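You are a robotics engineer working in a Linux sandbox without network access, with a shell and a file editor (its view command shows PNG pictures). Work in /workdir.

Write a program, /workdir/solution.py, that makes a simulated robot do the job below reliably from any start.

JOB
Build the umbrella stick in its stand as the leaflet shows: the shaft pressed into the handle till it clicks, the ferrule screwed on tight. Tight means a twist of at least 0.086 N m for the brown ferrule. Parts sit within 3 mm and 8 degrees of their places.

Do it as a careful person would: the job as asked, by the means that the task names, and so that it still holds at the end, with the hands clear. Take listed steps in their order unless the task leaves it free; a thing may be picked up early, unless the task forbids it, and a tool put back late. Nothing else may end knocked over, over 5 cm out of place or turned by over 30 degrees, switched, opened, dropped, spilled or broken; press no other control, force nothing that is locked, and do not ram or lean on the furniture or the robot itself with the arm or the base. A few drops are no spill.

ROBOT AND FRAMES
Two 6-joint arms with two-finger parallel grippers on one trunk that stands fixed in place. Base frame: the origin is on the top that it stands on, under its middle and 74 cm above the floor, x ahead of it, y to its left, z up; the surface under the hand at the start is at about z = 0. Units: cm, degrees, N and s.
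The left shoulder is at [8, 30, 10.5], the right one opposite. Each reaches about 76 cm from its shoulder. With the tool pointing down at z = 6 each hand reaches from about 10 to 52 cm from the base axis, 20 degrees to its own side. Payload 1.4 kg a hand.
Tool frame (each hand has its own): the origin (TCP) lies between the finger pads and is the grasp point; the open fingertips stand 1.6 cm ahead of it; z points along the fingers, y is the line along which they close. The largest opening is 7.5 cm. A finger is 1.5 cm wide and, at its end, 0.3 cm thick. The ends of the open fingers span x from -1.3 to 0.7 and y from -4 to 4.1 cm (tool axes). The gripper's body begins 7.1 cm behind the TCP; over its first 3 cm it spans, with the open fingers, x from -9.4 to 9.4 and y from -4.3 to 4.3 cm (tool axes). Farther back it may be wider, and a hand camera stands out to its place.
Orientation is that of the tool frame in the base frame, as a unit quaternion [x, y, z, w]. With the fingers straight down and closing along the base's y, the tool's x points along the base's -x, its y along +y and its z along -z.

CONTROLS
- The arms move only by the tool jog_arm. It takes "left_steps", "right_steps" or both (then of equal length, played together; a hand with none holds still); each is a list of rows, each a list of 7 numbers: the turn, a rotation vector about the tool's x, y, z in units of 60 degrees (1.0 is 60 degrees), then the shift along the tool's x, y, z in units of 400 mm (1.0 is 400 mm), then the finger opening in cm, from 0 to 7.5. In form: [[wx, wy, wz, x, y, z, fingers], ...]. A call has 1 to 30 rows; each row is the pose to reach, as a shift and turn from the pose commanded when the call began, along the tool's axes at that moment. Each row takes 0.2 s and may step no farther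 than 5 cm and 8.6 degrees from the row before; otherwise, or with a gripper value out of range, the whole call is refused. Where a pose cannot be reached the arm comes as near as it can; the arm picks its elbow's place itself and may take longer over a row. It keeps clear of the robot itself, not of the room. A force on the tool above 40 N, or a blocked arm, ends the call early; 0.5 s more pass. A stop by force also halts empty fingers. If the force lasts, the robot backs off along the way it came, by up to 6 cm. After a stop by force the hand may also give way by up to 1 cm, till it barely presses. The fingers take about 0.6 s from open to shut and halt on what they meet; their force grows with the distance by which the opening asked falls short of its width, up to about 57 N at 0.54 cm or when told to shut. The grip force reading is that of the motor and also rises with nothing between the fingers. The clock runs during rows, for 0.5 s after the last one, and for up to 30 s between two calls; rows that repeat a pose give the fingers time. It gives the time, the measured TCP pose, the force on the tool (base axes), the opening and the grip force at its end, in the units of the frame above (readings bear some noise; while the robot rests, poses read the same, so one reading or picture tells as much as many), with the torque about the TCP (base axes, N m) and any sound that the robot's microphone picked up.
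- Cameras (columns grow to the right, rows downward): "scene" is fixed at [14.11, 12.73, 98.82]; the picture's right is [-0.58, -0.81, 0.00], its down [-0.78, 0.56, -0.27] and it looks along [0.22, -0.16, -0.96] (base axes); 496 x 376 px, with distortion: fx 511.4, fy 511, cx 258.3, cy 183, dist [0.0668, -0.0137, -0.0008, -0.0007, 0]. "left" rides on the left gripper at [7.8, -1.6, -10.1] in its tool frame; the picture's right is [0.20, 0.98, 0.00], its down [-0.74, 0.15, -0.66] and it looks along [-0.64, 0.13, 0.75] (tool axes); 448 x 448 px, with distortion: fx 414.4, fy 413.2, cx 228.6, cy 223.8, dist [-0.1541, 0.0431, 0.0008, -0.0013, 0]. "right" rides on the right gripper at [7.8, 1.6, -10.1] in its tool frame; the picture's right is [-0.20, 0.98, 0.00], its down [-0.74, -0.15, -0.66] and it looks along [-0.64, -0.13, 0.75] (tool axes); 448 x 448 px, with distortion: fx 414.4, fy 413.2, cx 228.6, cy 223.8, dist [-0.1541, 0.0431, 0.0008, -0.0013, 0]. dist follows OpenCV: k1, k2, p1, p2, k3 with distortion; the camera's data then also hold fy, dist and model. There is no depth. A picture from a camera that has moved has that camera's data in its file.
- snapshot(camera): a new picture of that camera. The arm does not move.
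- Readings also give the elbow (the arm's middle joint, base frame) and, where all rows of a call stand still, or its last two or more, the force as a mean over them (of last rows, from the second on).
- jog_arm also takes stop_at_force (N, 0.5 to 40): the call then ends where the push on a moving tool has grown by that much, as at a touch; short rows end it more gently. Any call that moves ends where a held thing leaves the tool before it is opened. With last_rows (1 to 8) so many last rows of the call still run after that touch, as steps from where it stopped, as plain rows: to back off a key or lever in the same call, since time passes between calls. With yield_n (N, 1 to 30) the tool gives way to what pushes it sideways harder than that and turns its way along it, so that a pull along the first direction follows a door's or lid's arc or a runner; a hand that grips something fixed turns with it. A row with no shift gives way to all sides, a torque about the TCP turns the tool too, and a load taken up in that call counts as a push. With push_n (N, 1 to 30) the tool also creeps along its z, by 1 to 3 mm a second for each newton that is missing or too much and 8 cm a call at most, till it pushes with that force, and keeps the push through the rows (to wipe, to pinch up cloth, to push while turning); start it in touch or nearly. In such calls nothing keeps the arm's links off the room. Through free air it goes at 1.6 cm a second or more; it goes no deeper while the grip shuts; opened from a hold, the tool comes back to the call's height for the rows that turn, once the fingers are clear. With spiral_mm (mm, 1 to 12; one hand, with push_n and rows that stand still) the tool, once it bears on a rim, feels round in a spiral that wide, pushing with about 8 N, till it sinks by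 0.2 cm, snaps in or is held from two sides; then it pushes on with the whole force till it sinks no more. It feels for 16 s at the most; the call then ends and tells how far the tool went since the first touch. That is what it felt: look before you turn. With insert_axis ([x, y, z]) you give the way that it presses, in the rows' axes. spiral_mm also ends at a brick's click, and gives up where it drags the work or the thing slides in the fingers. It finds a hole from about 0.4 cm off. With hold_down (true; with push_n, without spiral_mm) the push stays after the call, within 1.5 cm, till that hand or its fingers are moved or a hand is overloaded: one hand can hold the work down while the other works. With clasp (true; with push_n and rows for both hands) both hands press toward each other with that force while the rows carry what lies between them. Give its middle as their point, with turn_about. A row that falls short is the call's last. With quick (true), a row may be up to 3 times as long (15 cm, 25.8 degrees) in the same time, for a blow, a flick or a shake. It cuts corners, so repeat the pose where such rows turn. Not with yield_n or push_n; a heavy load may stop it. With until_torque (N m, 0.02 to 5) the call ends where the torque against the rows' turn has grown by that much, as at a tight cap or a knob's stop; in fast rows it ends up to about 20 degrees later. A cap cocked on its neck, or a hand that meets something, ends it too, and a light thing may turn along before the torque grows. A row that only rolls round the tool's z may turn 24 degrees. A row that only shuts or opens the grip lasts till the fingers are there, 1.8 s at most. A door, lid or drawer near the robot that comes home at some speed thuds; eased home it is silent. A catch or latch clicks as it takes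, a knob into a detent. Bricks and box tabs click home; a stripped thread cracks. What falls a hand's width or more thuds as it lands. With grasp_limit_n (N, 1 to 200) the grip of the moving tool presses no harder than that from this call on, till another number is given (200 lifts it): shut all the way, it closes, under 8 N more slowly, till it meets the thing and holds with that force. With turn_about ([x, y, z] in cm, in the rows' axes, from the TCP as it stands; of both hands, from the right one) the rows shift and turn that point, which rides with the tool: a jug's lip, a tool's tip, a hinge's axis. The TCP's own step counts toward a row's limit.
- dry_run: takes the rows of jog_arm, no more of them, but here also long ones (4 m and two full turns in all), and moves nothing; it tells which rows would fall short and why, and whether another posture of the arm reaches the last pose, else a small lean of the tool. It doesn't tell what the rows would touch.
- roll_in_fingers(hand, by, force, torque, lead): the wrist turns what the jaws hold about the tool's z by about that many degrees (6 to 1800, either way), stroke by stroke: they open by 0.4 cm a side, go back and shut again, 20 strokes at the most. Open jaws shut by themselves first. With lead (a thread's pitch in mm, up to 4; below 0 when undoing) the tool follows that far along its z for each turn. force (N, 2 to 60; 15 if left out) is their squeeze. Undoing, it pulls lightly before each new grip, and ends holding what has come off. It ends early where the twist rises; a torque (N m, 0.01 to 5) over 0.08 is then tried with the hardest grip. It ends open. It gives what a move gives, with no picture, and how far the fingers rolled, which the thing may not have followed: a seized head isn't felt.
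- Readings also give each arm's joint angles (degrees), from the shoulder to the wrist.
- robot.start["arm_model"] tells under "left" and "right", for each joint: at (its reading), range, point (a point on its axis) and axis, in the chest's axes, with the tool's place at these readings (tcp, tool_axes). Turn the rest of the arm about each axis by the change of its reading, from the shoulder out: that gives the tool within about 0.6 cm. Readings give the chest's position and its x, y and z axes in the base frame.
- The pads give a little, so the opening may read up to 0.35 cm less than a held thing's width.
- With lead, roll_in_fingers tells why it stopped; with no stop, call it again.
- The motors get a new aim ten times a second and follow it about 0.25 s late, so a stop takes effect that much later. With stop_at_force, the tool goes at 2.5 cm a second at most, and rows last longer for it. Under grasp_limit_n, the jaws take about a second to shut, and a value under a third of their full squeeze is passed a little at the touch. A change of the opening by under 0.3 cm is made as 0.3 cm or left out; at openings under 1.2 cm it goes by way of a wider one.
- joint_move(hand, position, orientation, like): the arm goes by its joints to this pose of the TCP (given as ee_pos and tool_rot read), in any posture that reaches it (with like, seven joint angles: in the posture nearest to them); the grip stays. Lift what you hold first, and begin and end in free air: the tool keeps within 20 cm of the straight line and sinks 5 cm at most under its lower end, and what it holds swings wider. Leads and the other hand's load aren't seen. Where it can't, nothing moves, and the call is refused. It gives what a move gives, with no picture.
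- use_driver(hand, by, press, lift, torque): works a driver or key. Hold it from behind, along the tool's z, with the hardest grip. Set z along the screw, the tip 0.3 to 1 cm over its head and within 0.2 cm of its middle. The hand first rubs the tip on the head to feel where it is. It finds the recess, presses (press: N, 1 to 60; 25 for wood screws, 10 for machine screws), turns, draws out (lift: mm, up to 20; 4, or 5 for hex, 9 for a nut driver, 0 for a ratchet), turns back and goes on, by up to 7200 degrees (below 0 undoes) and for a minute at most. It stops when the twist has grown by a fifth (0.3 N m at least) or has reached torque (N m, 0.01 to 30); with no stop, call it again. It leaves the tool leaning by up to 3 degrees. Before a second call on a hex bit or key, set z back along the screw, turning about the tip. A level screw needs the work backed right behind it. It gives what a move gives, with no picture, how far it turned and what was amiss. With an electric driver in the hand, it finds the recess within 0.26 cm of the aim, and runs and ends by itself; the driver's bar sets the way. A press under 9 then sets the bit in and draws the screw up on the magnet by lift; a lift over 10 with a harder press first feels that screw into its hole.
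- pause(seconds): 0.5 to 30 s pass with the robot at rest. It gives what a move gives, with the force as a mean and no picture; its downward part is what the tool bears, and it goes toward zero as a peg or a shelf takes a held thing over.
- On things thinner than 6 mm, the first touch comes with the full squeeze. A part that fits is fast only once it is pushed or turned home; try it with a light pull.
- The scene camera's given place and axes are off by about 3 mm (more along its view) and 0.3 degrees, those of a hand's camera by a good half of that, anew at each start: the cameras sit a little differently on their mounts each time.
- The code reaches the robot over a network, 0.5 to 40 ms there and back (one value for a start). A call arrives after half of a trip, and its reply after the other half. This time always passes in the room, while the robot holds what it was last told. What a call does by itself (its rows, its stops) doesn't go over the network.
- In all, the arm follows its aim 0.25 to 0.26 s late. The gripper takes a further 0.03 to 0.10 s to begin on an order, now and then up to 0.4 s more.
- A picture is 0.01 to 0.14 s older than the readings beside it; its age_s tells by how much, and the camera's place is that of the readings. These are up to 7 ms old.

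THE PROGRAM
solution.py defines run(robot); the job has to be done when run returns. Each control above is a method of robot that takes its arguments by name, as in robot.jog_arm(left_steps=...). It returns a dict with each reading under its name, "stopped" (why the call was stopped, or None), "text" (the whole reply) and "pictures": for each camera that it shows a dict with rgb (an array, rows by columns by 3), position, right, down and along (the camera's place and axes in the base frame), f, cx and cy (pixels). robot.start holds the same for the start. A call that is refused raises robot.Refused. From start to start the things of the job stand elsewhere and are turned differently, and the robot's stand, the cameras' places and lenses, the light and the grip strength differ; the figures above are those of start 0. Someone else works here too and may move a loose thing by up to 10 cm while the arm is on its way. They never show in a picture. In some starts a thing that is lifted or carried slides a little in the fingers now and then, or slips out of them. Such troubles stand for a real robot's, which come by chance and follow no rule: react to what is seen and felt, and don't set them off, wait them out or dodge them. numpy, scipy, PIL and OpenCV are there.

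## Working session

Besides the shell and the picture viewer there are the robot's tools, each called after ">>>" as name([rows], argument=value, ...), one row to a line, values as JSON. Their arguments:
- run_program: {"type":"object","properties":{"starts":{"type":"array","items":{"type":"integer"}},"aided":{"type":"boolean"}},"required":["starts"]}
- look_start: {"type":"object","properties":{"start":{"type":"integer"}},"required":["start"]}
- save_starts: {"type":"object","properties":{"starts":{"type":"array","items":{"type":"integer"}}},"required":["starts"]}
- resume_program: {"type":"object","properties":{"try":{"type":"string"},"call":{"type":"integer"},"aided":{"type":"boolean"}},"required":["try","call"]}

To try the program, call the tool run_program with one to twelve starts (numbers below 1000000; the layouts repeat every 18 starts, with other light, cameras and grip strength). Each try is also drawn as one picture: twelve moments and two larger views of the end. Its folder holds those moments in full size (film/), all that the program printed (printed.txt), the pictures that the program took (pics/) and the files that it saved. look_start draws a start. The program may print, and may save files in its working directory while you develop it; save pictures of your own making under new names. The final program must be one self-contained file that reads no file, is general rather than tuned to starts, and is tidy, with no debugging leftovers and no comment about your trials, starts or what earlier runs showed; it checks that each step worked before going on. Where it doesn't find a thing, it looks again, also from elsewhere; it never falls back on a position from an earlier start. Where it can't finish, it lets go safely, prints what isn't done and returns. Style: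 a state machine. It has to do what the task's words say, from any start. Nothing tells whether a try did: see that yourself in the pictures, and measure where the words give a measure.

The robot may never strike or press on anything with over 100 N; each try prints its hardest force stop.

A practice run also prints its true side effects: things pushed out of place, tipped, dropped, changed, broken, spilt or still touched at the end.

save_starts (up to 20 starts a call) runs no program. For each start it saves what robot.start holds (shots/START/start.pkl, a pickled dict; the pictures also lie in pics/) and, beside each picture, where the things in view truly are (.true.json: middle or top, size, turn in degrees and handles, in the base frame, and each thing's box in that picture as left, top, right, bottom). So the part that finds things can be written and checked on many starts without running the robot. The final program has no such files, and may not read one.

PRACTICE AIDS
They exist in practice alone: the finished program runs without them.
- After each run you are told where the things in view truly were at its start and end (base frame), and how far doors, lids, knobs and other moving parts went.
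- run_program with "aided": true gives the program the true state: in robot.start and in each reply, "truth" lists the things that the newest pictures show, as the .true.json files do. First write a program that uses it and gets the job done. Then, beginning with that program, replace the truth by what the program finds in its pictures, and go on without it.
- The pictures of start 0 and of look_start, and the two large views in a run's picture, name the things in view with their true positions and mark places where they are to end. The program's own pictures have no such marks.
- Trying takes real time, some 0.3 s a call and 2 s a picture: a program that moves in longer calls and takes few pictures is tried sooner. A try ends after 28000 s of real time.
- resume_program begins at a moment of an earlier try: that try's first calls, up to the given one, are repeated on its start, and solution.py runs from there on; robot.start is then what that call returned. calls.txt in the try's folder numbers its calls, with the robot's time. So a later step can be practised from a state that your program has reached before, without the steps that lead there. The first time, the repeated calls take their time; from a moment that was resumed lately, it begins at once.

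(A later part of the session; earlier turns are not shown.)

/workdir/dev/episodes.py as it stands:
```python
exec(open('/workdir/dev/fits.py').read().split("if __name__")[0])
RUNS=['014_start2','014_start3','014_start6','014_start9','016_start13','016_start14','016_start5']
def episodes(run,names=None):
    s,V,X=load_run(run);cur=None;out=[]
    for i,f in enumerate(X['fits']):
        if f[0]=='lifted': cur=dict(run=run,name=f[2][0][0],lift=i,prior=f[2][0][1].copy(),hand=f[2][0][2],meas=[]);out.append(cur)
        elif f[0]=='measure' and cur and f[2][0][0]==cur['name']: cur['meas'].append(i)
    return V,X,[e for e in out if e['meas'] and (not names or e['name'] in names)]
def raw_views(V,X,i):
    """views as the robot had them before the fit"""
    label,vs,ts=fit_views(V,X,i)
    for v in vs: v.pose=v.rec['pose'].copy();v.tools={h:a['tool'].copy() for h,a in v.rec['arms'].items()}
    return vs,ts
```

```bash
cd /workdir; cat dev/trk.py; cat dev/env.py; cat dev/lg.sh; cat dev/build.py; cat dev/fits.py; ls runs | tail -12
```

```text
"""replays the tracker on the measures before the first sink; errors against the truth"""
exec(open('/workdir/dev/episodes.py').read())
import re
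RUNS=[os.path.basename(d) for d in sorted(glob.glob('/workdir/runs/01[789]*')+glob.glob('/workdir/runs/02*'))]
CACHE='/tmp/trk_%s.pkl'
def episodes2(run):
    if os.path.exists(CACHE%run): return pickle.load(open(CACHE%run,'rb'))
    s,V,X=pickle.load(open(f'/workdir/runs/{run}/views.pkl','rb'));out=[];cur=None
    sunk=set();state=False
    for l in open(f'/workdir/runs/{run}/log.txt'):
        if '== ' in l: state=False
        if ' sank ' in l: state=True
        m=re.search(r'measure (\d+)',l)
        if m and state: sunk.add(int(m[1]))
    job=_U(open(glob.glob(f'/workdir/runs/{run}/ck_*NEXT_None*')[0],'rb')).load()[0];stand=job.bench.things['stand'].place
    ts=[t for v in V for t in v['truth'] or [] if t['name']==NAMES['handle'] and abs(t['centre'][2]-3.6)<.05 and t['tilt']==0]
    if not ts: return []
    axis=np.median([t['centre'] for t in ts],0)[:2]
    for i,f in enumerate(X['fits']):
        if f[0]=='lifted': cur=dict(run=run,name=f[2][0][0],prior=f[2][0][1].copy(),hand=f[2][0][2],stand=stand,axis=axis,meas=[]);out.append(cur)
        elif f[0]=='measure' and cur and f[2][0][0]==cur['name']:
            cur['lofts']=f[3][1];cur['meas'].append(dict(i=i,sunk=i in sunk,views=[V[k] for k,_,_ in f[1]]))
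    out=[e for e in out if e['meas']];pickle.dump(out,open(CACHE%run,'wb'));return out
def mkview(r):
    v=View(dict(r['pic'],rgb=cv2.imdecode(r['jpg'],1)));v.pose=r['pose'].copy();v.hand=r['hand'];v.arm=ARMS[v.hand];v.tint=r['tint'];v.rec=r
    v.tools={h:a['tool'].copy() for h,a in r['arms'].items()};v.openings={h:a['opening'] for h,a in r['arms'].items()};return v
def replay(e,step,upto=4,disturb=None,sunk=False):
    held=Thing(e['name'],e['prior'].copy(),ARMS[e['hand']]);target=Thing('stand',e['stand'].copy(),shape=Shape(*e['lofts']));res=[];state={}
    if disturb is not None: held.place=moved(held.place,disturb[:3],spin(1,disturb[3]),np.zeros(3));target.place=moved(target.place,disturb[4:7])
    for k,m in enumerate(e['meas'][:upto]):
        if m['sunk'] and not sunk: break
        vs=[mkview(r) for r in m['views']];target.shape.middle=UP*carry(inverse(target.place),held.seen_at(vs[0])[:3,3])[2]
        info=step(vs,held,target,(.8,.6,.3)[min(k,2)],state)
        T=[t for r in m['views'] for t in r['truth'] or [] if t['name']==NAMES[e['name']]]
        if not T: continue
        P=held.seen_at(vs[0]);rel=carry(inverse(target.place),carry(P,held.shape.middle*(e['name']!='shaft')))
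        est=target.place[:3,:3]@(rel*[1,1,0]);true=np.array(T[0]['centre']);err=est[:2]-(true[:2]-e['axis'])
        along=unit(np.cross(vs[0].tools[e['hand']][:3,1],UP))[:2]
        res.append(dict(i=m['i'],along=err@along,across=err@[-along[1],along[0]],z=rel[2]-true[2]+held.shape.middle[2]*(e['name']=='shaft'),tilt=angle_between(P[:3,2],UP)-T[0]['tilt'],vs=vs,things=[held.at(held.place),target.at(target.place)],info=info))
    return res
def default(vs,held,target,reach,state): return track(vs,held,target,reach,*([state] if track.__code__.co_argcount>4 else []))
def bench(step=default,names=None,disturbed=0,verbose=True):
    import multiprocessing as mp
    E=[e for r in RUNS for e in episodes2(r) if not names or e['name'] in names]
    global _work
    def _work(k):
        rng=np.random.default_rng(k);d=np.r_[rng.uniform(-.5,.5,3)*[1,0,1],rng.uniform(-8,8),rng.uniform(-.4,.4,3)*[1,1,.3]]*disturbed if disturbed else None
        return [{a:b for a,b in r.items() if a not in('vs','things','info')} for r in replay(E[k],step,4,d)]
    with mp.Pool(2) as p: R=p.map(_work,range(len(E)))
    for n in PARTS:
        rows=[(e,r) for e,r in zip(E,R) if e['name']==n and len(r)>1]
        if not rows: continue
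        A=np.array([[x['along'],x['across'],x['z'],x['tilt']] for e,r in rows for x in r[1:]])
        print(n.ljust(8),'mean',A.mean(0),'sd',A.std(0),'bad',[f"{e['run'][2:3]}/{e['run'][9:]}:{x['i']}({x['along']:.2f},{x['across']:.2f},{x['tilt']:.0f})" for e,r in rows for x in r[1:] if np.hypot(x['along'],x['across'])>(.35 if n=='shaft' else .19) or abs(x['tilt'])>3][:6] if verbose else '')
    return E,R
if __name__=='__main__' and sys.argv[0].endswith('trk.py'):
    t0=time.time();bench(names=[a for a in sys.argv[1:] if a in PARTS],disturbed='-d' in sys.argv);print(time.time()-t0)
import pickle,json,sys,os,glob,time
import numpy as np,cv2
sys.path.insert(0,'/workdir/dev')
from lm import mont
def source(names=None):
    fs=sorted(glob.glob('/workdir/src/*.py'))
    return [f for f in fs if 'y_debug' not in f and 'z_' not in f]
G=globals()
for f in source(): exec(compile(open(f).read(),f,'exec'),G)
Rig.log=lambda self,*a:print(*a)
Rig.note=lambda *a:None
Rig.keep=lambda *a:None
np.set_printoptions(precision=2,suppress=True,linewidth=170)
class FakeArm:
    def __init__(s,h): s.hand=h
ARMS={h:FakeArm(h) for h in('left','right')}
NAMES=dict(handle='square blue handle',cup='yellow tip cup',spring='buffer spring',runner='slim runner',sleeve='white stop sleeve',notch='top notch',washer='green felt washer',rosette='red rosette',cap='silver top cap',shaft='short shaft',ferrule='brown ferrule')
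def true_thing(T,n):
    t=T[NAMES[n]];return Thing(n,pose([*t['centre'][:2],t['foot_top_z'][0]],spin(2,t['yaw'])))
def overlay(v,things,size=420,centre=None,half=None,screens=(),gam=.7,dots=True):
    C=[contour(v,t,[o for o in (*things,*screens) if o is not t],3.5) for t in things]
    px=v.project(carry(things[0].seen_at(v),things[0].shape.points))
    c=(px.min(0)+px.max(0))/2 if centre is None else v.project(centre);h=half or max(np.ptp(px,axis=0).max()*.62,14);k=size/(2*h)*(-1 if v.hand else 1)
    M=np.array([[k,0,size/2-k*c[0]],[0,k,size/2-k*c[1]]]);im=cv2.warpAffine(np.ascontiguousarray(v.rgb[...,::-1]),M,(size,size),flags=cv2.INTER_CUBIC);im=(255*(im/255.)**gam).astype(np.uint8)
    if dots:
      for P,p,n,rim in C:
        for a,r in zip(p*k+M[:,2],rim): cv2.circle(im,tuple((a*16).astype(int)),16,(0,255,0) if r else (255,0,255),-1,cv2.LINE_AA,4)
    return im
def load_run(d):
    d=glob.glob(f'/workdir/runs/{d}*')[0] if not d.startswith('/') else d
    start,V,extra=pickle.load(open(d+'/views.pkl','rb'));out=[]
    for i,r in enumerate(V):
        v=View(dict(r['pic'],rgb=cv2.imdecode(r['jpg'],1)));v.given=v.pose.copy();v.pose=r['pose'].copy();v.tag=r['tag'];v.hand=r['hand'];v.arms=r['arms'];v.index=i;v.call=r['call'];v.rec=r
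        v.tools={h:a['tool'].copy() for h,a in r['arms'].items()};v.openings={h:a['opening'] for h,a in r['arms'].items()};v.arm=ARMS.get(v.hand)
        if v.hand: v.opening=r['arms'][v.hand]['opening'];v.motors=r['arms'][v.hand]['q'];v.slack=r['arms'][v.hand]['slack']
        out.append(v)
    return start,out,extra
def show(v): return np.ascontiguousarray(v.rgb[::-1,::-1,::-1] if v.hand else v.rgb[...,::-1])
def section(v,c,half=2.2,z0=-.5,z1=6,ppc=70,grid=True):
    """picture resampled on the vertical plane through c facing the camera"""
    c=np.array(c,float);d=unit(np.r_[(c-v.eye)[:2],0]);r=np.cross(d,UP)
    U,Z=np.meshgrid(np.arange(-half,half,1/ppc),np.arange(z1,z0,-1/ppc))
    P=np.r_[c[:2],0]+U[...,None]*r+Z[...,None]*UP;px=v.project(P).astype(np.float32)
    im=cv2.remap(v.rgb[...,::-1].copy(),px[...,0],px[...,1],cv2.INTER_LANCZOS4)
    im=(255*(im/255.)**.65).astype(np.uint8)
    if grid:
        for z in np.arange(np.ceil(z0*2)/2,z1,.5):
            y=int((z1-z)*ppc)
            for u in np.arange(np.ceil(-half*2)/2,half,.5): cv2.circle(im,(int((u+half)*ppc),y),1,(255,255,0),-1)
            if z%1==0: cv2.putText(im,'%d'%z,(0,y+4),0,.4,(255,255,0),1)
    return im
def recal(start,V,**kw):
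    arms=[Arm(h,start) for h in('left','right')];A={a.hand:a for a in arms};C=[v for v in V if v.tag=='cal']
    for v in V:
        if v.hand:
            v.arm=A[v.hand]
            if v.arm.mount is None: v.arm.mount=v.arms[v.hand]['mount']
    return arms,C
def repose(arms,V):
    for v in V:
        v.tools={a.hand:a.chain.frames(a.chain.links(v.arms[a.hand]['q'])+v.arms[a.hand]['slack'])[0] for a in arms}
        if v.hand: v.pose=v.tools[v.hand]@v.arm.mount
def procr(A,B):
    a,b=A.mean(0),B.mean(0);R=Rotation.align_vectors(B-b,A-a)[0].as_matrix();return pose(b-R@a,R)
def load_shot(n):
    s=pickle.load(open(f'/workdir/shots/{n}/start.pkl','rb'));T={t['name']:t for t in json.load(open(f'/workdir/shots/{n}/pics/000_scene.true.json'))['things']}
    v=View(s['pictures']['scene']);v.hand=None;arms=[Arm(h,s) for h in('left','right')];v.tools={a.hand:a.tool for a in arms};v.openings={a.hand:7.5 for a in arms}
    return s,v,T
SHOTS=sorted(int(d) for d in os.listdir('/workdir/shots'))
def prepared(d):
    s,V,T=load_run(d);T=T.get('T',T);arms,C=recal(s,V);fn=f'/tmp/{d}.pairs'
    if not os.path.exists(fn): pickle.dump(match_views(C),open(fn,'wb'))
    spots=adjust_arms(arms,C,pickle.load(open(fn,'rb')))
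    for h in (None,'left','right'):
        t=table_tint([v for v in V if v.hand==h][:9])
        for v in V:
            if v.hand==h: v.tint=t*[1,1,h is None]
    ok=lambda p:(p[:,0]<50)&(abs(p[:,1])<32)
    fx=[hunt(V[0],'stand',ok,True,0,3)[0][1]]+[t for _,t in hunt(V[0],'board',ok,True,0,3)[:2]]
    for t in fx: fit(V[:1],{t:[1,1,1e-3,1e-3,1e-3,5]})
    ch=level_arms(arms,C,fx);repose(arms,V)
    return s,V,T,arms,fx,ch,carry(ch,spots)
def trued(d):
    """run with views aligned to truth by the parts"""
    s,V,T=load_run(d);T=T.get('T',T);arms,C=recal(s,V);fn=f'/tmp/{d}.pairs'
    if not os.path.exists(fn): pickle.dump(match_views(C),open(fn,'wb'))
    adjust_arms(arms,C,pickle.load(open(fn,'rb')));repose(arms,V)
    for h in (None,'left','right'):
        t=table_tint([v for v in V if v.hand==h][:9])
        for v in V:
            if v.hand==h: v.tint=t*[1,1,h is None]
    P=[];Q=[]
    for n in('handle','cup','washer','rosette','cap','sleeve','ferrule'):
        t=true_thing(T,n);p0=t.place[:3,3].copy();U=[v for v in V if v.hand and norm(v.eye-p0)<38]
        sc,U=locate(U,t,(1.3,1.3,1.3))
        if len(U)>2 and sc>.4: fit(U,{t:[1,1,1,.01,.01,5]});P.append(t.place[:3,3]);Q.append(p0)
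    M=procr(np.array(P),np.array(Q))
    for a in arms: a.chain.base,a.chain.footing=carry(M,a.chain.base),M[:3,:3]
    repose(arms,V);return s,V,T,arms,M
def top(v,c,z,half,ppc,yaw=0,stepg=1):
    X,Y=np.meshgrid(np.arange(half,-half,-1/ppc),np.arange(half,-half,-1/ppc),indexing='ij');P=np.stack([X,Y,0*X+z],-1)@spin(2,yaw).T+[c[0],c[1],0];px=v.project(P).astype(np.float32)
    im=cv2.remap(v.rgb[...,::-1].copy(),px[...,0],px[...,1],cv2.INTER_CUBIC)
    for x in np.arange(-int(half),half,stepg):
        for y in np.arange(-int(half),half,stepg): cv2.circle(im,(int((half-y)*ppc),int((half-x)*ppc)),2 if x==y==0 else 1,(0,0,255),-1)
    return im
def load_survey(d):
    s,V,X=load_run(d)
    for i,(p,t,tint) in X.get('poses',{}).items(): V[i].pose,V[i].tools,V[i].tint=p,t,tint
    class R: start=s
    rig=Rig(R);b=Bench(rig);rig.wall=X.get('wall')
    for k,(n,p) in X.get('things',{}).items(): b.note(k,Thing(n,p))
    b.views=[v for v in V if v.hand];b.scenes=[v for v in V if not v.hand]
    for v in b.scenes:
        for a in rig.arms: a.q=v.arms[a.hand]['q']
        v.balls=[b.covering(a) for a in rig.arms]
    return b,V,X

def resurvey(d):
    """offline: calibration and finding on the stored pictures"""
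    s,V,X=load_run(d)
    class R: start=s
    rig=Rig(R);b=Bench(rig);A={a.hand:a for a in rig.arms};b.scenes=[v for v in V if not v.hand and v.tag=='']
    for v in b.scenes:
        v.pose=v.given
        for a in rig.arms: a.q=v.arms[a.hand]['q']
        v.balls=[b.covering(a) for a in rig.arms]
    H=[v for v in V if v.hand and v.tag in('cal','look')]
    for v in H: v.arm=A[v.hand]
    b.find_fixtures();b.views=[v for v in H if v.tag=='cal'];b.park=lambda *a:None;b.vantage=lambda *a,**k:(0,None);b.look=lambda *a,**k:False
    G['calibration_tour']=lambda *a:[];b.calibrate();later=[v for v in H if v.tag!='cal'];repose(rig.arms,later)
    for v in later: v.tint=rig.tints[v.hand]
    b.views+=later;return b,V,X
def report(b,T):
    N=[n for n in NAMES if n in b.things and NAMES[n] in T];P=np.array([T[NAMES[n]]['centre'] for n in N]);Q=np.array([middle_of(b.things[n]) for n in N]);g=norm(P-Q,axis=1)<3.5
    M=procr(Q[g],P[g]);print('RESULT frame',turn_of(M[:3,:3]),*['%s %s %d/%d'%(n[:4],(10*(carry(M,q)-p)).round().astype(int),angle_between(b.things[n].place[:3,2],UP),T[NAMES[n]]['tilt']) for n,p,q in zip(N,P,Q)],'MISSING',[n for n in NAMES if n not in b.things])
class _U(pickle.Unpickler):
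    def find_class(s,m,n): return G[n] if n in G and m.split('.')[0] not in('numpy','collections','builtins','copyreg') else super().find_class(m,n)
def load_job(d,pat='PICK_handle'):
    """job at a checkpoint, with the survey's pictures posed as the run had them"""
    s,V,X=load_run(d);f=sorted(glob.glob(glob.glob(f'/workdir/runs/{d}*')[0]+f'/ck_*{pat}*'))[0];job=_U(open(f,'rb')).load()[0];rig,b=job.rig,job.bench;A={a.hand:a for a in rig.arms}
    W=[v for v in V if v.call<=rig.calls]
    for v in W:
        v.arm=A.get(v.hand);v.tint=rig.tints[v.hand or 'scene']
    repose(rig.arms,W);b.views=[v for v in W if v.hand];b.scenes=[v for v in W if not v.hand];q=[a.q for a in rig.arms]
    for v in b.scenes:
        v.pose=rig.scene_error@v.given
        for a in rig.arms: a.q=v.arms[a.hand]['q']
        v.balls=[b.covering(a) for a in rig.arms]
    for a,x in zip(rig.arms,q): a.q=x
    for t in b.things.values(): t.shape=SHAPES[t.name]
    return job,s,V,X
#!/bin/bash
# lg.sh RUN [from-pattern] [n] : compact log
d=$(ls -d /workdir/runs/$1* | head -1)
cut -c1-250 $d/log.txt | grep -v -e hints -e verify | sed -n "/${2:-WAKE}/,\$p" | head -${3:-80} | sed -e 's/  */ /g' -e 's/\[ /[/g' -e 's/ \]/]/g'
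"""build.py [final] [resume RUN PATTERN] [stop STATE NAME] [extra FILE]"""
import sys,glob,re,base64,zlib
a=sys.argv[1:];fs=sorted(glob.glob('/workdir/src/[a-x]_*.py'));s=''.join(open(f).read() for f in fs)
if 'final' in a:
    s=re.sub(r'[ ]*# DBG-BEGIN.*?# DBG-END\n','',s,flags=re.S);s=''.join(l for l in s.splitlines(True) if '#DBG' not in l)
else:
    s+=open('/workdir/src/y_debug.py').read()
    if 'resume' in a:
        i=a.index('resume');d=glob.glob(f'/workdir/runs/{a[i+1]}*')[0];f=sorted(glob.glob(f'{d}/ck_*{a[i+2]}*.pkl'))[0]
        s+='RESUME = %r\n'%base64.b64encode(zlib.compress(open(f,'rb').read())).decode();print(d.split('/')[-1],f.split('/')[-1])
    if 'at' in a:
        import pickle;call=int(a[a.index('at')+1]);X=pickle.load(open(d+'/views.pkl','rb'))[2];A={}
        for k in sorted(X['aims']):
            if k<=call: A[X['aims'][k][0]]=X['aims'][k][1].tolist()
        F=[f for f in X['fits'] if pickle.load(open(d+'/views.pkl','rb'))[1][f[1][-1][0]]['call']<=call][-1]
        s+='AT = %r\n'%((call,A,[(n,p.tolist(),h) for n,p,h in F[2]]),)
    if 'stop' in a: i=a.index('stop');s+='STOP_AFTER = (%r, %r)\n'%(a[i+1],a[i+2])
    if 'extra' in a: s+=open(a[a.index('extra')+1]).read()
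compile(s,'solution.py','exec');open('/workdir/solution.py','w').write(s)
"""fits.py RUN i j k ... [-n] : overlays of recorded fits"""
exec(open('/workdir/dev/env.py').read())
def fit_views(V,X,i):
    label,vs,ts,*sh=X['fits'][i];out=[];sh=sh[0] if sh else [None]*9
    for k,p,tools in vs:
        v=V[k];v.pose=p.copy();v.tools={h:t.copy() for h,t in tools.items()};v.tint=v.rec['tint'];out.append(v)
    return label,out,[Thing(n,p.copy(),ARMS.get(h),l and Shape(*l)) for (n,p,h),l in zip(ts,sh)]
if __name__=='__main__':
    a=sys.argv[1:];dots='-n' not in a;full='-f' in a
    half=float(a[a.index('-h')+1]) if '-h' in a else None
    if half: i=a.index('-h');a=a[:i]+a[i+2:]
    a=[x for x in a if x[0]!='-'];s,V,X=load_run(a[0]);ims=[];L=[]
    for i in map(int,a[1:]):
        label,vs,ts=fit_views(V,X,i)
        for v in vs:
            c=v.eye+20*v.pose[:3,2] if full else (ts[0].seen_at(v)[:3,3] if half else None)
            ims.append(overlay(v,ts,420,c,224 if full else half,dots=dots));L.append(f'{i} {label} {v.hand} v{v.index}')
    mont(ims,4,labels=L)
014_start9
015_start6
016_start13
016_start14
016_start5
016_start7
017_start18
017_start22
017_start25
017_start26
017_start31
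017_start32
```

```bash
cd /workdir; grep -n "==" runs/017_start25/log.txt | head -100; nproc; free -m
```

```text
1:[0 0s] == WAKE None
5:[7 16s] == SURVEY None
35:[71 163s] == NEXT None
36:[71 163s] == PICK handle
42:[83 184s] == SET_ASIDE handle
46:[92 204s] == NEXT handle
47:[92 204s] == PICK handle
53:[106 230s] == SEAT handle
55:[106 230s] == RECOVER handle
56:[107 232s] == SET_ASIDE handle
60:[117 255s] == NEXT handle
61:[117 255s] == PICK handle
68:[133 281s] == SEAT handle
77:[151 311s] == CHECK handle
79:[153 311s] == NEXT handle
80:[153 311s] == PICK shaft
86:[166 338s] == INSERT shaft
98:[192 365s] == PRESS shaft
105:[213 409s] == CHECK shaft
107:[215 409s] == NEXT shaft
108:[215 409s] == PICK cup
114:[231 436s] == THREAD cup
138:[273 484s] == CHECK cup
140:[275 484s] == NEXT cup
141:[275 484s] == PICK spring
147:[286 503s] == THREAD spring
164:[312 544s] == CHECK spring
166:[314 544s] == NEXT spring
167:[314 544s] == PICK runner
173:[327 566s] == THREAD runner
193:[364 615s] == CHECK runner
195:[366 615s] == NEXT runner
196:[366 615s] == PICK sleeve
203:[382 639s] == THREAD sleeve
223:[427 685s] == CHECK sleeve
225:[429 685s] == NEXT sleeve
226:[429 685s] == PICK notch
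232:[442 708s] == THREAD notch
279:[555 814s] == CHECK notch
281:[557 814s] == NEXT notch
282:[557 814s] == PICK washer
288:[573 839s] == THREAD washer
301:[597 869s] == CHECK washer
303:[599 869s] == NEXT washer
304:[599 869s] == PICK rosette
310:[614 894s] == THREAD rosette
351:[703 972s] == RECOVER rosette
352:[706 982s] == CHECK rosette
362:[715 993s] == RECOVER rosette
363:[716 995s] == FIND rosette
394:[779 1140s] == NEXT rosette
395:[779 1140s] == PICK cap
401:[792 1164s] == THREAD cap
477:[994 1335s] == RECOVER cap
479:[997 1344s] == CHECK cap
488:[1005 1354s] == RECOVER cap
489:[1006 1355s] == FIND cap
492:[1012 1368s] == PICK cap
494:[1012 1368s] == RECOVER cap
495:[1013 1370s] == FIND cap
498:[1019 1383s] == PICK cap
500:[1019 1383s] == RECOVER cap
503:[1022 1390s] == RECOVER cap
504:[1023 1391s] == FIND cap
507:[1029 1404s] == PICK cap
509:[1029 1404s] == RECOVER cap
512:[1032 1411s] == FINISH cap
2
               total        used        free      shared  buff/cache   available
Mem:            3984         360        2907          13         954        3623
Swap:              0           0           0
```

```bash
cd /workdir; dev/lg.sh 017_start25 "THREAD notch" 125
```

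```text
[442 708s] == THREAD notch
[446 717s] measure 73 [0.54 0.52 0.46 0.42 0.42 0.37 0.36 0.41] held [-0.23 -0.05 0.39] -0.9 target [0.06 -0.02 -0.12] [-0.1 -0.1] [0.7 0.6 0.7 0.8] rel [0.04 -0.52 23.44] tilt 1.0 <35.0 4.0 24.1 t2 y136>
[449 720s] measure 74 [0.53 0.48 0.37 0.42 0.36 0.33 0.33 0.32] held [-0.01 0. 0.01] -0.2 target [-0. 0.01 -0.08] [-0.2 -0.] [0.7 0.6 0.9 0.8] rel [0.09 -0.18 21.78] tilt 0.5 <35.0 4.3 22.4 t1 y136>
[449 720s] settle 0 5.0
[456 724s] measure 75 [0.47 0.48 0.37 0.34 0.35 0.34 0.32 0.3] held [-0.26 0.07 -0.37] 0.2 target [-0.03 -0.01 0.24] [-0.1 -0.1] [0.3 0.5 0.9 0.7] rel [0.04 0.12 21.84] tilt 0.6 <34.9 4.6 22.3 t1 y136>
[456 724s] settle 0 2.3
[462 728s] measure 76 [0.53 0.49 0.37 0.43 0.34 0.37 0.32 0.34] held [0.07 0.02 -0.14] 0.1 target [-0.15 0.08 -0.04] [-0. -0.2] [0.3 0.6 0.9 0.8] rel [-0.04 0.07 21.79] tilt 1.6 <34.8 4.5 22.2 t1 y136>
[463 730s] sank 1.31 dq [0.15 1.09 -0.37 -1.59 0.1 0.01] [-2.7 2.9 1.5]
[465 730s] measure 77 [0.51 0.49 0.38 0.44 0.33 0.39 0.31 0.34] held [-0.28 0.08 0.02] -1.1 target [0.81 -0.71 0.26] [0.9 -1.3] [0.3 0.5 0.9 0.8] rel [0.07 0.06 21.51] tilt 3.7 <35.5 3.9 22.0 t2 y136>
[465 730s] enter 0 depth -0.18 beside 0.09
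[468 733s] measure 78 [0.53 0.48 0.36 0.4 0.32 0.36 0.33 0.34] held [0.19 -0.04 0.1] 0.8 target [0.11 -0.34 0.05] [-0. -0.5] [0.3 0.4 0.8 0.8] rel [-0.05 0.01 21.52] tilt 0.4 <34.7 4.2 22.0 t3 y136>
[469 735s] sank 1.04 dq [0.14 0.6 -0.22 -1.24 0.11 -0.] [-0.7 1.8 2.8]
[471 735s] measure 79 [0.54 0.47 0.38 0.4 0.35 0.36 0.33 0.33] held [-0.04 -0. -0.] -1.7 target [0.47 -0.42 0.13] [0.8 -1.4] [0.3 0.5 0.8 0.8] rel [-0.03 -0.01 21.44] tilt 3.4 <35.2 3.7 22.0 t3 y136>
[471 735s] enter 1 depth -0.11 beside 0.03
[474 739s] measure 80 [0.52 0.48 0.38 0.42 0.35 0.38 0.35 0.36] held [-0.05 0.01 0.17] 0.9 target [0.24 0.22 0.04] [-0. -0.1] [0.3 0.5 0.8 0.7] rel [-0.09 -0.46 21.76] tilt 1.2 <34.8 4.0 22.3 t3 y136>
[474 739s] settle 0 7.5
[482 745s] measure 81 [0.47 0.46 0.38 0.37 0.35 0.34 0.32 0.35] held [0.05 0.03 -0.08] 0.1 target [-0.22 -0.05 -0.] [-0. -0.1] [0.3 0.4 0.8 0.8] rel [0.13 0.15 21.79] tilt 0.8 <35.0 4.6 22.3 t3 y137>
[482 745s] settle 0 3.6
[487 748s] measure 82 [0.52 0.48 0.41 0.4 0.36 0.36 0.32 0.36] held [0.08 -0.1 0.03] 2.5 target [0.16 0.07 0.] [0.1 -0.2] [0.3 0.6 0.7 0.8] rel [-0.37 -0.1 21.58] tilt 3.3 <34.6 4.4 22.2 t4 y137>
[487 748s] settle 0 4.1
[496 756s] measure 83 [0.51 0.48 0.43 0.38 0.37 0.39 0.33 0.34] held [-0.09 0.04 0.01] -0.8 target [-0.09 -0.16 0.07] [-0.2 -0.2] [0.3 0.5 0.9 0.7] rel [0.12 0.17 21.58] tilt 0.8 <35.0 4.6 22.2 t5 y137>
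[496 756s] settle 0 2.8
[499 757s] measure 84 [0.5 0.46 0.42 0.36 0.36 0.33 0.33 0.4] held [0.04 0.04 -0.1] -1.4 target [0.05 0.24 -0.1] [-0.3 -0.3] [0.3 0.5 0.7 0.7] rel [-0.14 -0.16 21.73] tilt 1.5 <34.7 4.3 22.2 t5 y136>
[499 757s] settle 0 2.0
[501 760s] sank 1.12 dq [-0.06 0.62 -0.02 -1.52 -0.01 -0.] [-1.4 1.7 3.]
[503 760s] measure 85 [0.53 0.49 0.42 0.4 0.37 0.39 0.35 0.37] held [-0.08 0. 0.09] -1.2 target [0.56 -0.56 0.02] [0.5 -1.2] [0.3 0.5 0.8 0.8] rel [-0.03 0.01 21.46] tilt 4.0 <35.3 4.0 22.0 t4 y136>
[503 760s] enter 2 depth -0.13 beside 0.03
[506 764s] measure 86 [0.48 0.46 0.37 0.36 0.33 0.35 0.32 0.34] held [0.2 0.01 0.21] 2.5 target [0.07 -0.11 -0.15] [-0.2 -0.] [0.3 0.6 0.7 0.8] rel [-0.07 0.3 21.79] tilt 2.4 <34.8 4.7 22.4 t3 y136>
[506 764s] settle 0 2.4
[512 769s] measure 87 [0.49 0.46 0.4 0.36 0.37 0.33 0.32 0.35] held [-0.17 -0.01 -0.27] -2.3 target [-0.09 -0.03 -0.15] [-0.2 -0.1] [0.3 0.5 0.9 0.6] rel [0.02 0.14 22.08] tilt 1.6 <34.9 4.6 22.2 t3 y135>
[512 769s] settle 0 2.3
[520 776s] settle 8 0.5
[522 776s] measure 88 [0.49 0.46 0.38 0.38 0.34 0.37 0.31 0.33] held [0. 0.09 0.12] 0.9 target [-0.1 -0.04 -0.] [-0.6 -0.1] [0.2 0.6 0.8 0.6] rel [0.17 0.18 21.62] tilt 1.0 <34.8 4.6 21.9 t3 y135>
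[522 776s] settle 0 2.5
[528 780s] measure 89 [0.49 0.46 0.37 0.41 0.33 0.39 0.32 0.35] held [0.01 -0.09 -0.1] -0.7 target [-0.14 0.08 0.01] [-0.6 0.1] [0.3 0.6 0.7 0.6] rel [0.03 0.05 21.72] tilt 0.4 <34.6 4.5 21.9 t2 y134>
[528 780s] settle 0 1.3
[533 784s] measure 90 [0.5 0.46 0.38 0.39 0.33 0.37 0.33 0.35] held [0. -0.03 -0.05] -1.0 target [-0.15 0.06 0.03] [-0.9 0.1] [0.3 0.6 0.7 0.6] rel [0.05 0.07 21.7] tilt 0.5 <34.5 4.6 21.9 t2 y134>
[533 784s] settle 0 1.1
[541 791s] settle 8 1.5
[542 793s] sank 1.21 dq [-0.11 1.58 -0.21 0.12 0.11 0.07] [-0.6 0. 0.6]
[544 793s] measure 91 [0.52 0.49 0.36 0.42 0.34 0.4 0.36 0.41] held [0.07 0.04 -0.03] 1.7 target [0.06 -0.05 0.14] [-0.9 -0.3] [0.3 0.6 0.8 0.8] rel [0.17 0.09 20.62] tilt 2.5 <34.7 4.5 21.0 t2 y134>
[544 793s] enter 3 depth 0.71 beside 0.19
[545 798s] lowered 20.33 for 18.96 [0.67 -0.51]
[547 798s] measure 92 [0.53 0.49 0.38 0.42 0.35 0.4 0.31 0.37] held [-0.04 -0.03 -0.15] 0.6 target [0.42 -0.5 0.2] [-0.3 -1.] [0.3 0.5 0.4 0.8] rel [0.15 -0. 20.28] tilt 3.6 <35.2 3.9 20.6 t2 y133>
[549 804s] lowered 19.65 for 18.95 [0.32 -0.26]
[551 804s] measure 93 [0.54 0.47 0.35 0.45 0.34 0.4 0.31 0.4] held [0.27 -0.11 0.16] 4.2 target [0.13 -0.23 0.09] [-0.5 -0.4] [0.3 0.6 0.9 0.7] rel [0.01 -0.05 19.27] tilt 1.9 <34.9 4.2 19.8 t2 y133>
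[553 810s] lowered 18.15 for 18.12 [-0.07 -0.01]
[555 814s] == CHECK notch
[557 814s] on stand 17.32 [0.5 0.61] 94 <35.0 4.5 18.0 t0 y133> <35.0 4.5 3.6 t0 y89>
[557 814s] == NEXT notch
[557 814s] == PICK washer
[557 814s] grasp left True lean 38 world 38 az -61 open 4.5 [32.38 -8.25 2.05]
[561 824s] glance 95 0.71 [0.14 0.19 -0.12] [0. 0. 1.95] <32.5 -7.0 2.1 t0 y-78>
[563 826s] glance 96 0.64 [-0.15 -0.09 -0.05] [-0. -0. 0.07] <32.5 -7.0 2.1 t0 y-78>
[571 836s] gripped 2.73 7.2
[573 839s] lifted 97 2.73 0.44 <32.3 -7.0 6.4 t2 y-78>
[573 839s] == THREAD washer
[577 847s] measure 98 [0.54 0.5 0.37 0.44 0.34 0.42 0.29 0.29] held [0.03 -0.09 -0.] 0.9 target [0.39 -0.15 0.01] [0.1 0.2] [0.9 0.3 0.2 0.7] rel [-0.43 -0.05 23.49] tilt 1.0 <35.1 4.2 23.8 t1 y-62>
[580 850s] measure 99 [0.52 0.49 0.33 0.37 0.37 0.4 0.3 0.23] held [-0.04 0.01 0.06] -0.2 target [-0.13 0.09 -0.03] [0.1 0.2] [0.9 0.4 0.3 0.8] rel [0.13 -0.39 21.77] tilt 0.4 <35.5 3.9 22.0 t1 y-63>
[580 850s] settle 0 8.0
[585 854s] measure 100 [0.57 0.51 0.34 0.35 0.32 0.38 0.31 0.25] held [0.03 -0.02 -0.04] 0.1 target [-0.08 0.05 0.01] [0.3 0.3] [0.9 0.4 0.3 0.8] rel [-0.06 0.07 21.79] tilt 0.3 <35.3 4.4 22.0 t1 y-62>
[586 856s] sank 1.31 dq [0.03 1.46 -0.23 -1.23 0.1 0.03] [-2.7 2.5 0.2]
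[588 856s] measure 101 [0.45 0.45 0.3 0.32 0.27 0.31 0.25 0.23] held [-0.48 0.12 0.69] -1.2 target [0.44 -0.41 -0.23] [1.3 -0.8] [0.9 0.7 0.1 0.8] rel [0.8 -0.48 21.24] tilt 2.4 <35.9 3.9 21.5 t1 y-62>
[588 856s] enter 0 depth 0.09 beside 0.93
[591 858s] measure 102 [0.5 0.46 0.37 0.32 0.37 0.35 0.32 0.28] held [0.14 -0.03 -0.2] 0.7 target [-0.01 0.09 0.14] [0.5 0.4] [0.9 0.3 0.3 0.8] rel [-0.09 0.07 21.8] tilt 0.8 <34.7 4.8 22.4 t2 y-62>
[592 860s] sank 1.32 dq [-0.12 1.73 -0.28 0.2 0.05 0.01] [-0.2 0.6 0.4]
[594 860s] measure 103 [0.51 0.48 0.34 0.36 0.33 0.37 0.32 0.25] held [0.16 -0.05 -0.24] 0.3 target [0.08 -0.06 0.04] [0.4 0.4] [0.9 0.3 0.2 0.8] rel [-0.16 0.07 20.9] tilt 2.7 <34.9 4.6 21.4 t3 y-62>
[594 860s] enter 1 depth 0.43 beside 0.18
[595 865s] lowered 19.61 for 19.42 [0.21 -0.2]
[597 869s] == CHECK washer
[599 869s] on stand 18.62 [0.64 0.64] 104 <35.0 4.5 18.8 t0 y-63> <35.0 4.5 3.6 t0 y89>
[599 869s] == NEXT washer
[599 869s] == PICK rosette
[599 869s] grasp right True lean 38 world 38 az 68 open 5.4 [29.75 25.73 1.89]
[603 880s] glance 105 0.78 [0.21 -0.08 0.06] [0. -0. 0.21] <28.4 26.7 2.1 t0 y-106>
[605 882s] glance 106 0.78 [0.02 -0.02 -0.01] [0. -0. 0.91] <28.4 26.7 2.1 t0 y-106>
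[612 890s] gripped 3.71 6.3
[614 894s] lifted 107 3.71 0.56 <28.3 26.6 7.2 t0 y-106>
[614 894s] == THREAD rosette
[618 902s] measure 108 [0.54 0.48 0.41 0.37 0.31 0.39 0.28 0.35] held [0.21 -0.09 0.03] 0.6 target [0.27 0.09 0.12] [0.3 0.1] [0.3 0.6 0.8 0.4] rel [-0.51 -0.08 22.93] tilt 0.9 <34.4 4.5 23.4 t1 y-126>
[621 905s] measure 109 [0.53 0.49 0.4 0.4 0.4 0.44 0.3 0.34] held [0.02 -0.01 -0.02] 0.1 target [-0.05 -0.04 0.] [0.5 0.1] [0.2 0.6 0.8 0.5] rel [0.01 0.09 21.84] tilt 0.9 <34.9 4.7 22.3 t1 y-126>
[621 905s] settle 0 3.2
[629 912s] settle 8 4.6
[631 912s] measure 110 [0.54 0.49 0.43 0.38 0.38 0.42 0.29 0.29] held [0.03 -0. -0.03] 0.1 target [-0.19 0.13 -0.01] [1.1 0.1] [0.2 0.6 0.7 0.3] rel [0.23 -0.04 21.74] tilt 1.2 <35.2 4.5 22.2 t1 y-127>
[631 912s] settle 0 4.3
[638 918s] measure 111 [0.48 0.52 0.41 0.37 0.37 0.32 0.29 0.31] held [-0.47 0.04 0.11] -1.1 target [0.01 -0.13 0.05] [0.9 0.2] [0.8 0.6 0.5 0.4] rel [0.2 0.45 21.77] tilt 1.8 <34.8 4.6 22.1 t2 y-127>
[638 918s] settle 0 7.6
[642 921s] measure 112 [0.57 0.54 0.35 0.39 0.42 0.37 0.3 0.33] held [-0. 0.01 0.01] -0.2 target [0.22 -0.25 -0.01] [0.7 0.3] [0.7 0.6 0.4 0.4] rel [-0.3 0.21 21.68] tilt 1.2 <34.3 4.3 22.0 t2 y-126>
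[642 921s] settle 0 4.2
[647 924s] measure 113 [0.58 0.52 0.4 0.39 0.38 0.37 0.3 0.35] held [-0.03 0.01 0.04] 0.0 target [-0.17 0.11 0.05] [0.6 0.4] [0.7 0.6 0.4 0.5] rel [0.13 -0.11 21.63] tilt 0.6 <34.7 3.9 22.0 t1 y-127>
[647 924s] settle 0 2.0
[652 930s] sank 1.12 dq [-0.02 1.17 -0.19 -0.58 -0. -0.03] [-3.3 -4.8 -0.3]
[654 930s] measure 114 [0.48 0.46 0.42 0.35 0.36 0.4 0.32 0.33] held [0.04 -0.02 -0.06] -3.4 target [0.13 0.32 -0.05] [1.1 1.] [0.7 0.6 0.4 0.4] rel [0.07 -0.08 21.08] tilt 3.0 <34.9 4.3 21.5 t1 y-127>
[654 930s] enter 0 depth 0.25 beside 0.11
[657 934s] measure 115 [0.56 0.53 0.38 0.36 0.37 0.37 0.3 0.36] held [0.02 0.03 -0.01] -0.1 target [-0.07 0.1 0.06] [0.6 0.3] [0.7 0.6 0.5 0.5] rel [0.08 -0.01 21.7] tilt 0.3 <34.7 4.1 22.1 t1 y-127>
[657 934s] settle 0 2.8
[660 936s] measure 116 [0.56 0.51 0.38 0.39 0.4 0.4 0.3 0.35] held [-0.04 -0.01 0.04] -0.2 target [0. 0. -0.01] [0.6 0.4] [0.7 0.6 0.4 0.5] rel [-0.04 -0.05 21.62] tilt 0.3 <34.6 4.1 22.1 t1 y-126>
[661 938s] sank 1.14 dq [-0.01 1.11 -0.09 -0.61 -0. 0.01] [-3.5 -4. -0.7]
[663 938s] measure 117 [0.51 0.47 0.41 0.35 0.35 0.35 0.29 0.31] held [0.07 0.02 -0.11] -2.5 target [0.2 0.19 -0.07] [1.1 0.8] [0.7 0.6 0.5 0.4] rel [-0.03 0.02 21.07] tilt 2.6 <34.9 4.5 21.5 t1 y-126>
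[663 938s] enter 1 depth 0.26 beside 0.03
[666 942s] measure 118 [0.54 0.5 0.38 0.36 0.38 0.39 0.29 0.36] held [-0.04 -0.01 0.05] -0.2 target [-0.01 0.04 0.03] [0.5 0.7] [0.6 0.7 0.4 0.4] rel [0.17 0.02 21.74] tilt 0.1 <34.8 4.2 22.1 t1 y-127>
[666 942s] settle 0 4.4
[672 947s] measure 119 [0.54 0.49 0.36 0.34 0.4 0.33 0.28 0.32] held [-0.01 0. 0.01] -0.3 target [0.08 -0.11 0.01] [0.5 0.7] [0.6 0.7 0.4 0.4] rel [-0.12 -0.03 21.66] tilt 0.3 <34.5 4.2 22.1 t2 y-126>
[672 947s] settle 0 1.5
[675 948s] measure 120 [0.54 0.51 0.36 0.37 0.39 0.33 0.3 0.3] held [-0.02 -0. 0.03] 0.1 target [-0.07 0.05 0.02] [0.5 0.7] [0.6 0.7 0.5 0.4] rel [0.05 -0.1 21.65] tilt 0.3 <34.7 4.1 22.1 t2 y-127>
[675 948s] settle 0 1.3
[683 954s] measure 121 [0.52 0.48 0.37 0.37 0.38 0.34 0.27 0.29] held [-0.06 0. 0.08] -0.3 target [-0. 0.03 -0.] [0.5 0.7] [0.6 0.6 0.5 0.4] rel [0.01 -0.11 21.68] tilt 0.3 <34.6 4.0 22.2 t2 y-127>
[684 956s] sank 1.2 dq [-0.06 1.29 -0.27 -0.16 -0.12 -0.01] [-1.7 -2.2 -0.4]
[686 956s] measure 122 [0.54 0.52 0.39 0.36 0.34 0.33 0.33 0.29] held [0.22 0.01 -0.31] -1.0 target [0.19 0.16 -0.23] [0.5 1.] [0.6 0.7 0.6 0.5] rel [-0.16 -0.26 21.26] tilt 0.3 <34.8 4.3 21.5 t1 y-126>
[686 956s] enter 2 depth 0.07 beside 0.31
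[689 959s] measure 123 [0.55 0.51 0.39 0.37 0.39 0.4 0.3 0.42] held [-0.07 -0. 0.1] -0.4 target [0.06 -0.04 0.03] [0.4 0.7] [0.6 0.6 0.6 0.5] rel [0.07 0.25 21.77] tilt 0.4 <34.8 4.6 22.2 t1 y-127>
[689 959s] settle 0 4.6
[697 965s] measure 124 [0.55 0.52 0.38 0.32 0.39 0.35 0.29 0.38] held [0. 0. 0.] 0.1 target [0.02 -0.04 0.01] [0.3 0.6] [0.6 0.6 0.6 0.4] rel [-0.04 0.03 21.62] tilt 0.6 <34.7 4.3 22.0 t2 y-127>
[698 967s] sank 1.14 dq [0.08 1.27 -0.5 -0.26 0.01 0.] [-2.1 -4. 0.2]
[700 967s] measure 125 [0.47 0.47 0.43 0.35 0.39 0.36 0.32 0.39] held [0.36 0. 0.05] 0.6 target [0.22 0.29 -0.18] [0.7 1.3] [0.2 0.6 0.6 0.4] rel [-0.19 -0.13 20.89] tilt 1.0 <35.0 4.7 21.5 t2 y-127>
[700 967s] enter 3 depth 0.44 beside 0.23
[701 972s] lowered 20.72 for 19.72 [0.37 0.62]
[703 972s] measure 126 [0.46 0.42 0.47 0.34 0.37 0.29 0.33 0.33] held [-0.03 0.05 -0.34] -8.2 target [0.51 0.65 -0.13] [1.4 1.8] [0.4 0.6 0.8 0.4] rel [-0.25 -0.15 21.13] tilt 12.7 <35.3 5.1 21.5 t6 y-126>
[703 972s] TROUBLE a straight move is out of reach 
[703 972s] == RECOVER rosette
[706 982s] == CHECK rosette
[708 982s] on stand 18.92 [0. 0.19] 127 <34.9 4.4 21.2 t46 y-117> <35.0 4.5 3.6 t0 y90>
[711 985s] on stand 18.92 [0.25] 128 <34.9 4.4 21.2 t46 y-117> <35.0 4.5 3.6 t0 y90>
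[713 988s] on stand 18.92 [0.21] 129 <34.9 4.4 21.2 t46 y-117> <35.0 4.5 3.6 t0 y90>
[715 993s] on stand 19.52 [0.25 0.17 0.16] 130 <34.9 4.4 21.2 t46 y-117> <35.0 4.5 3.6 t0 y90>
```

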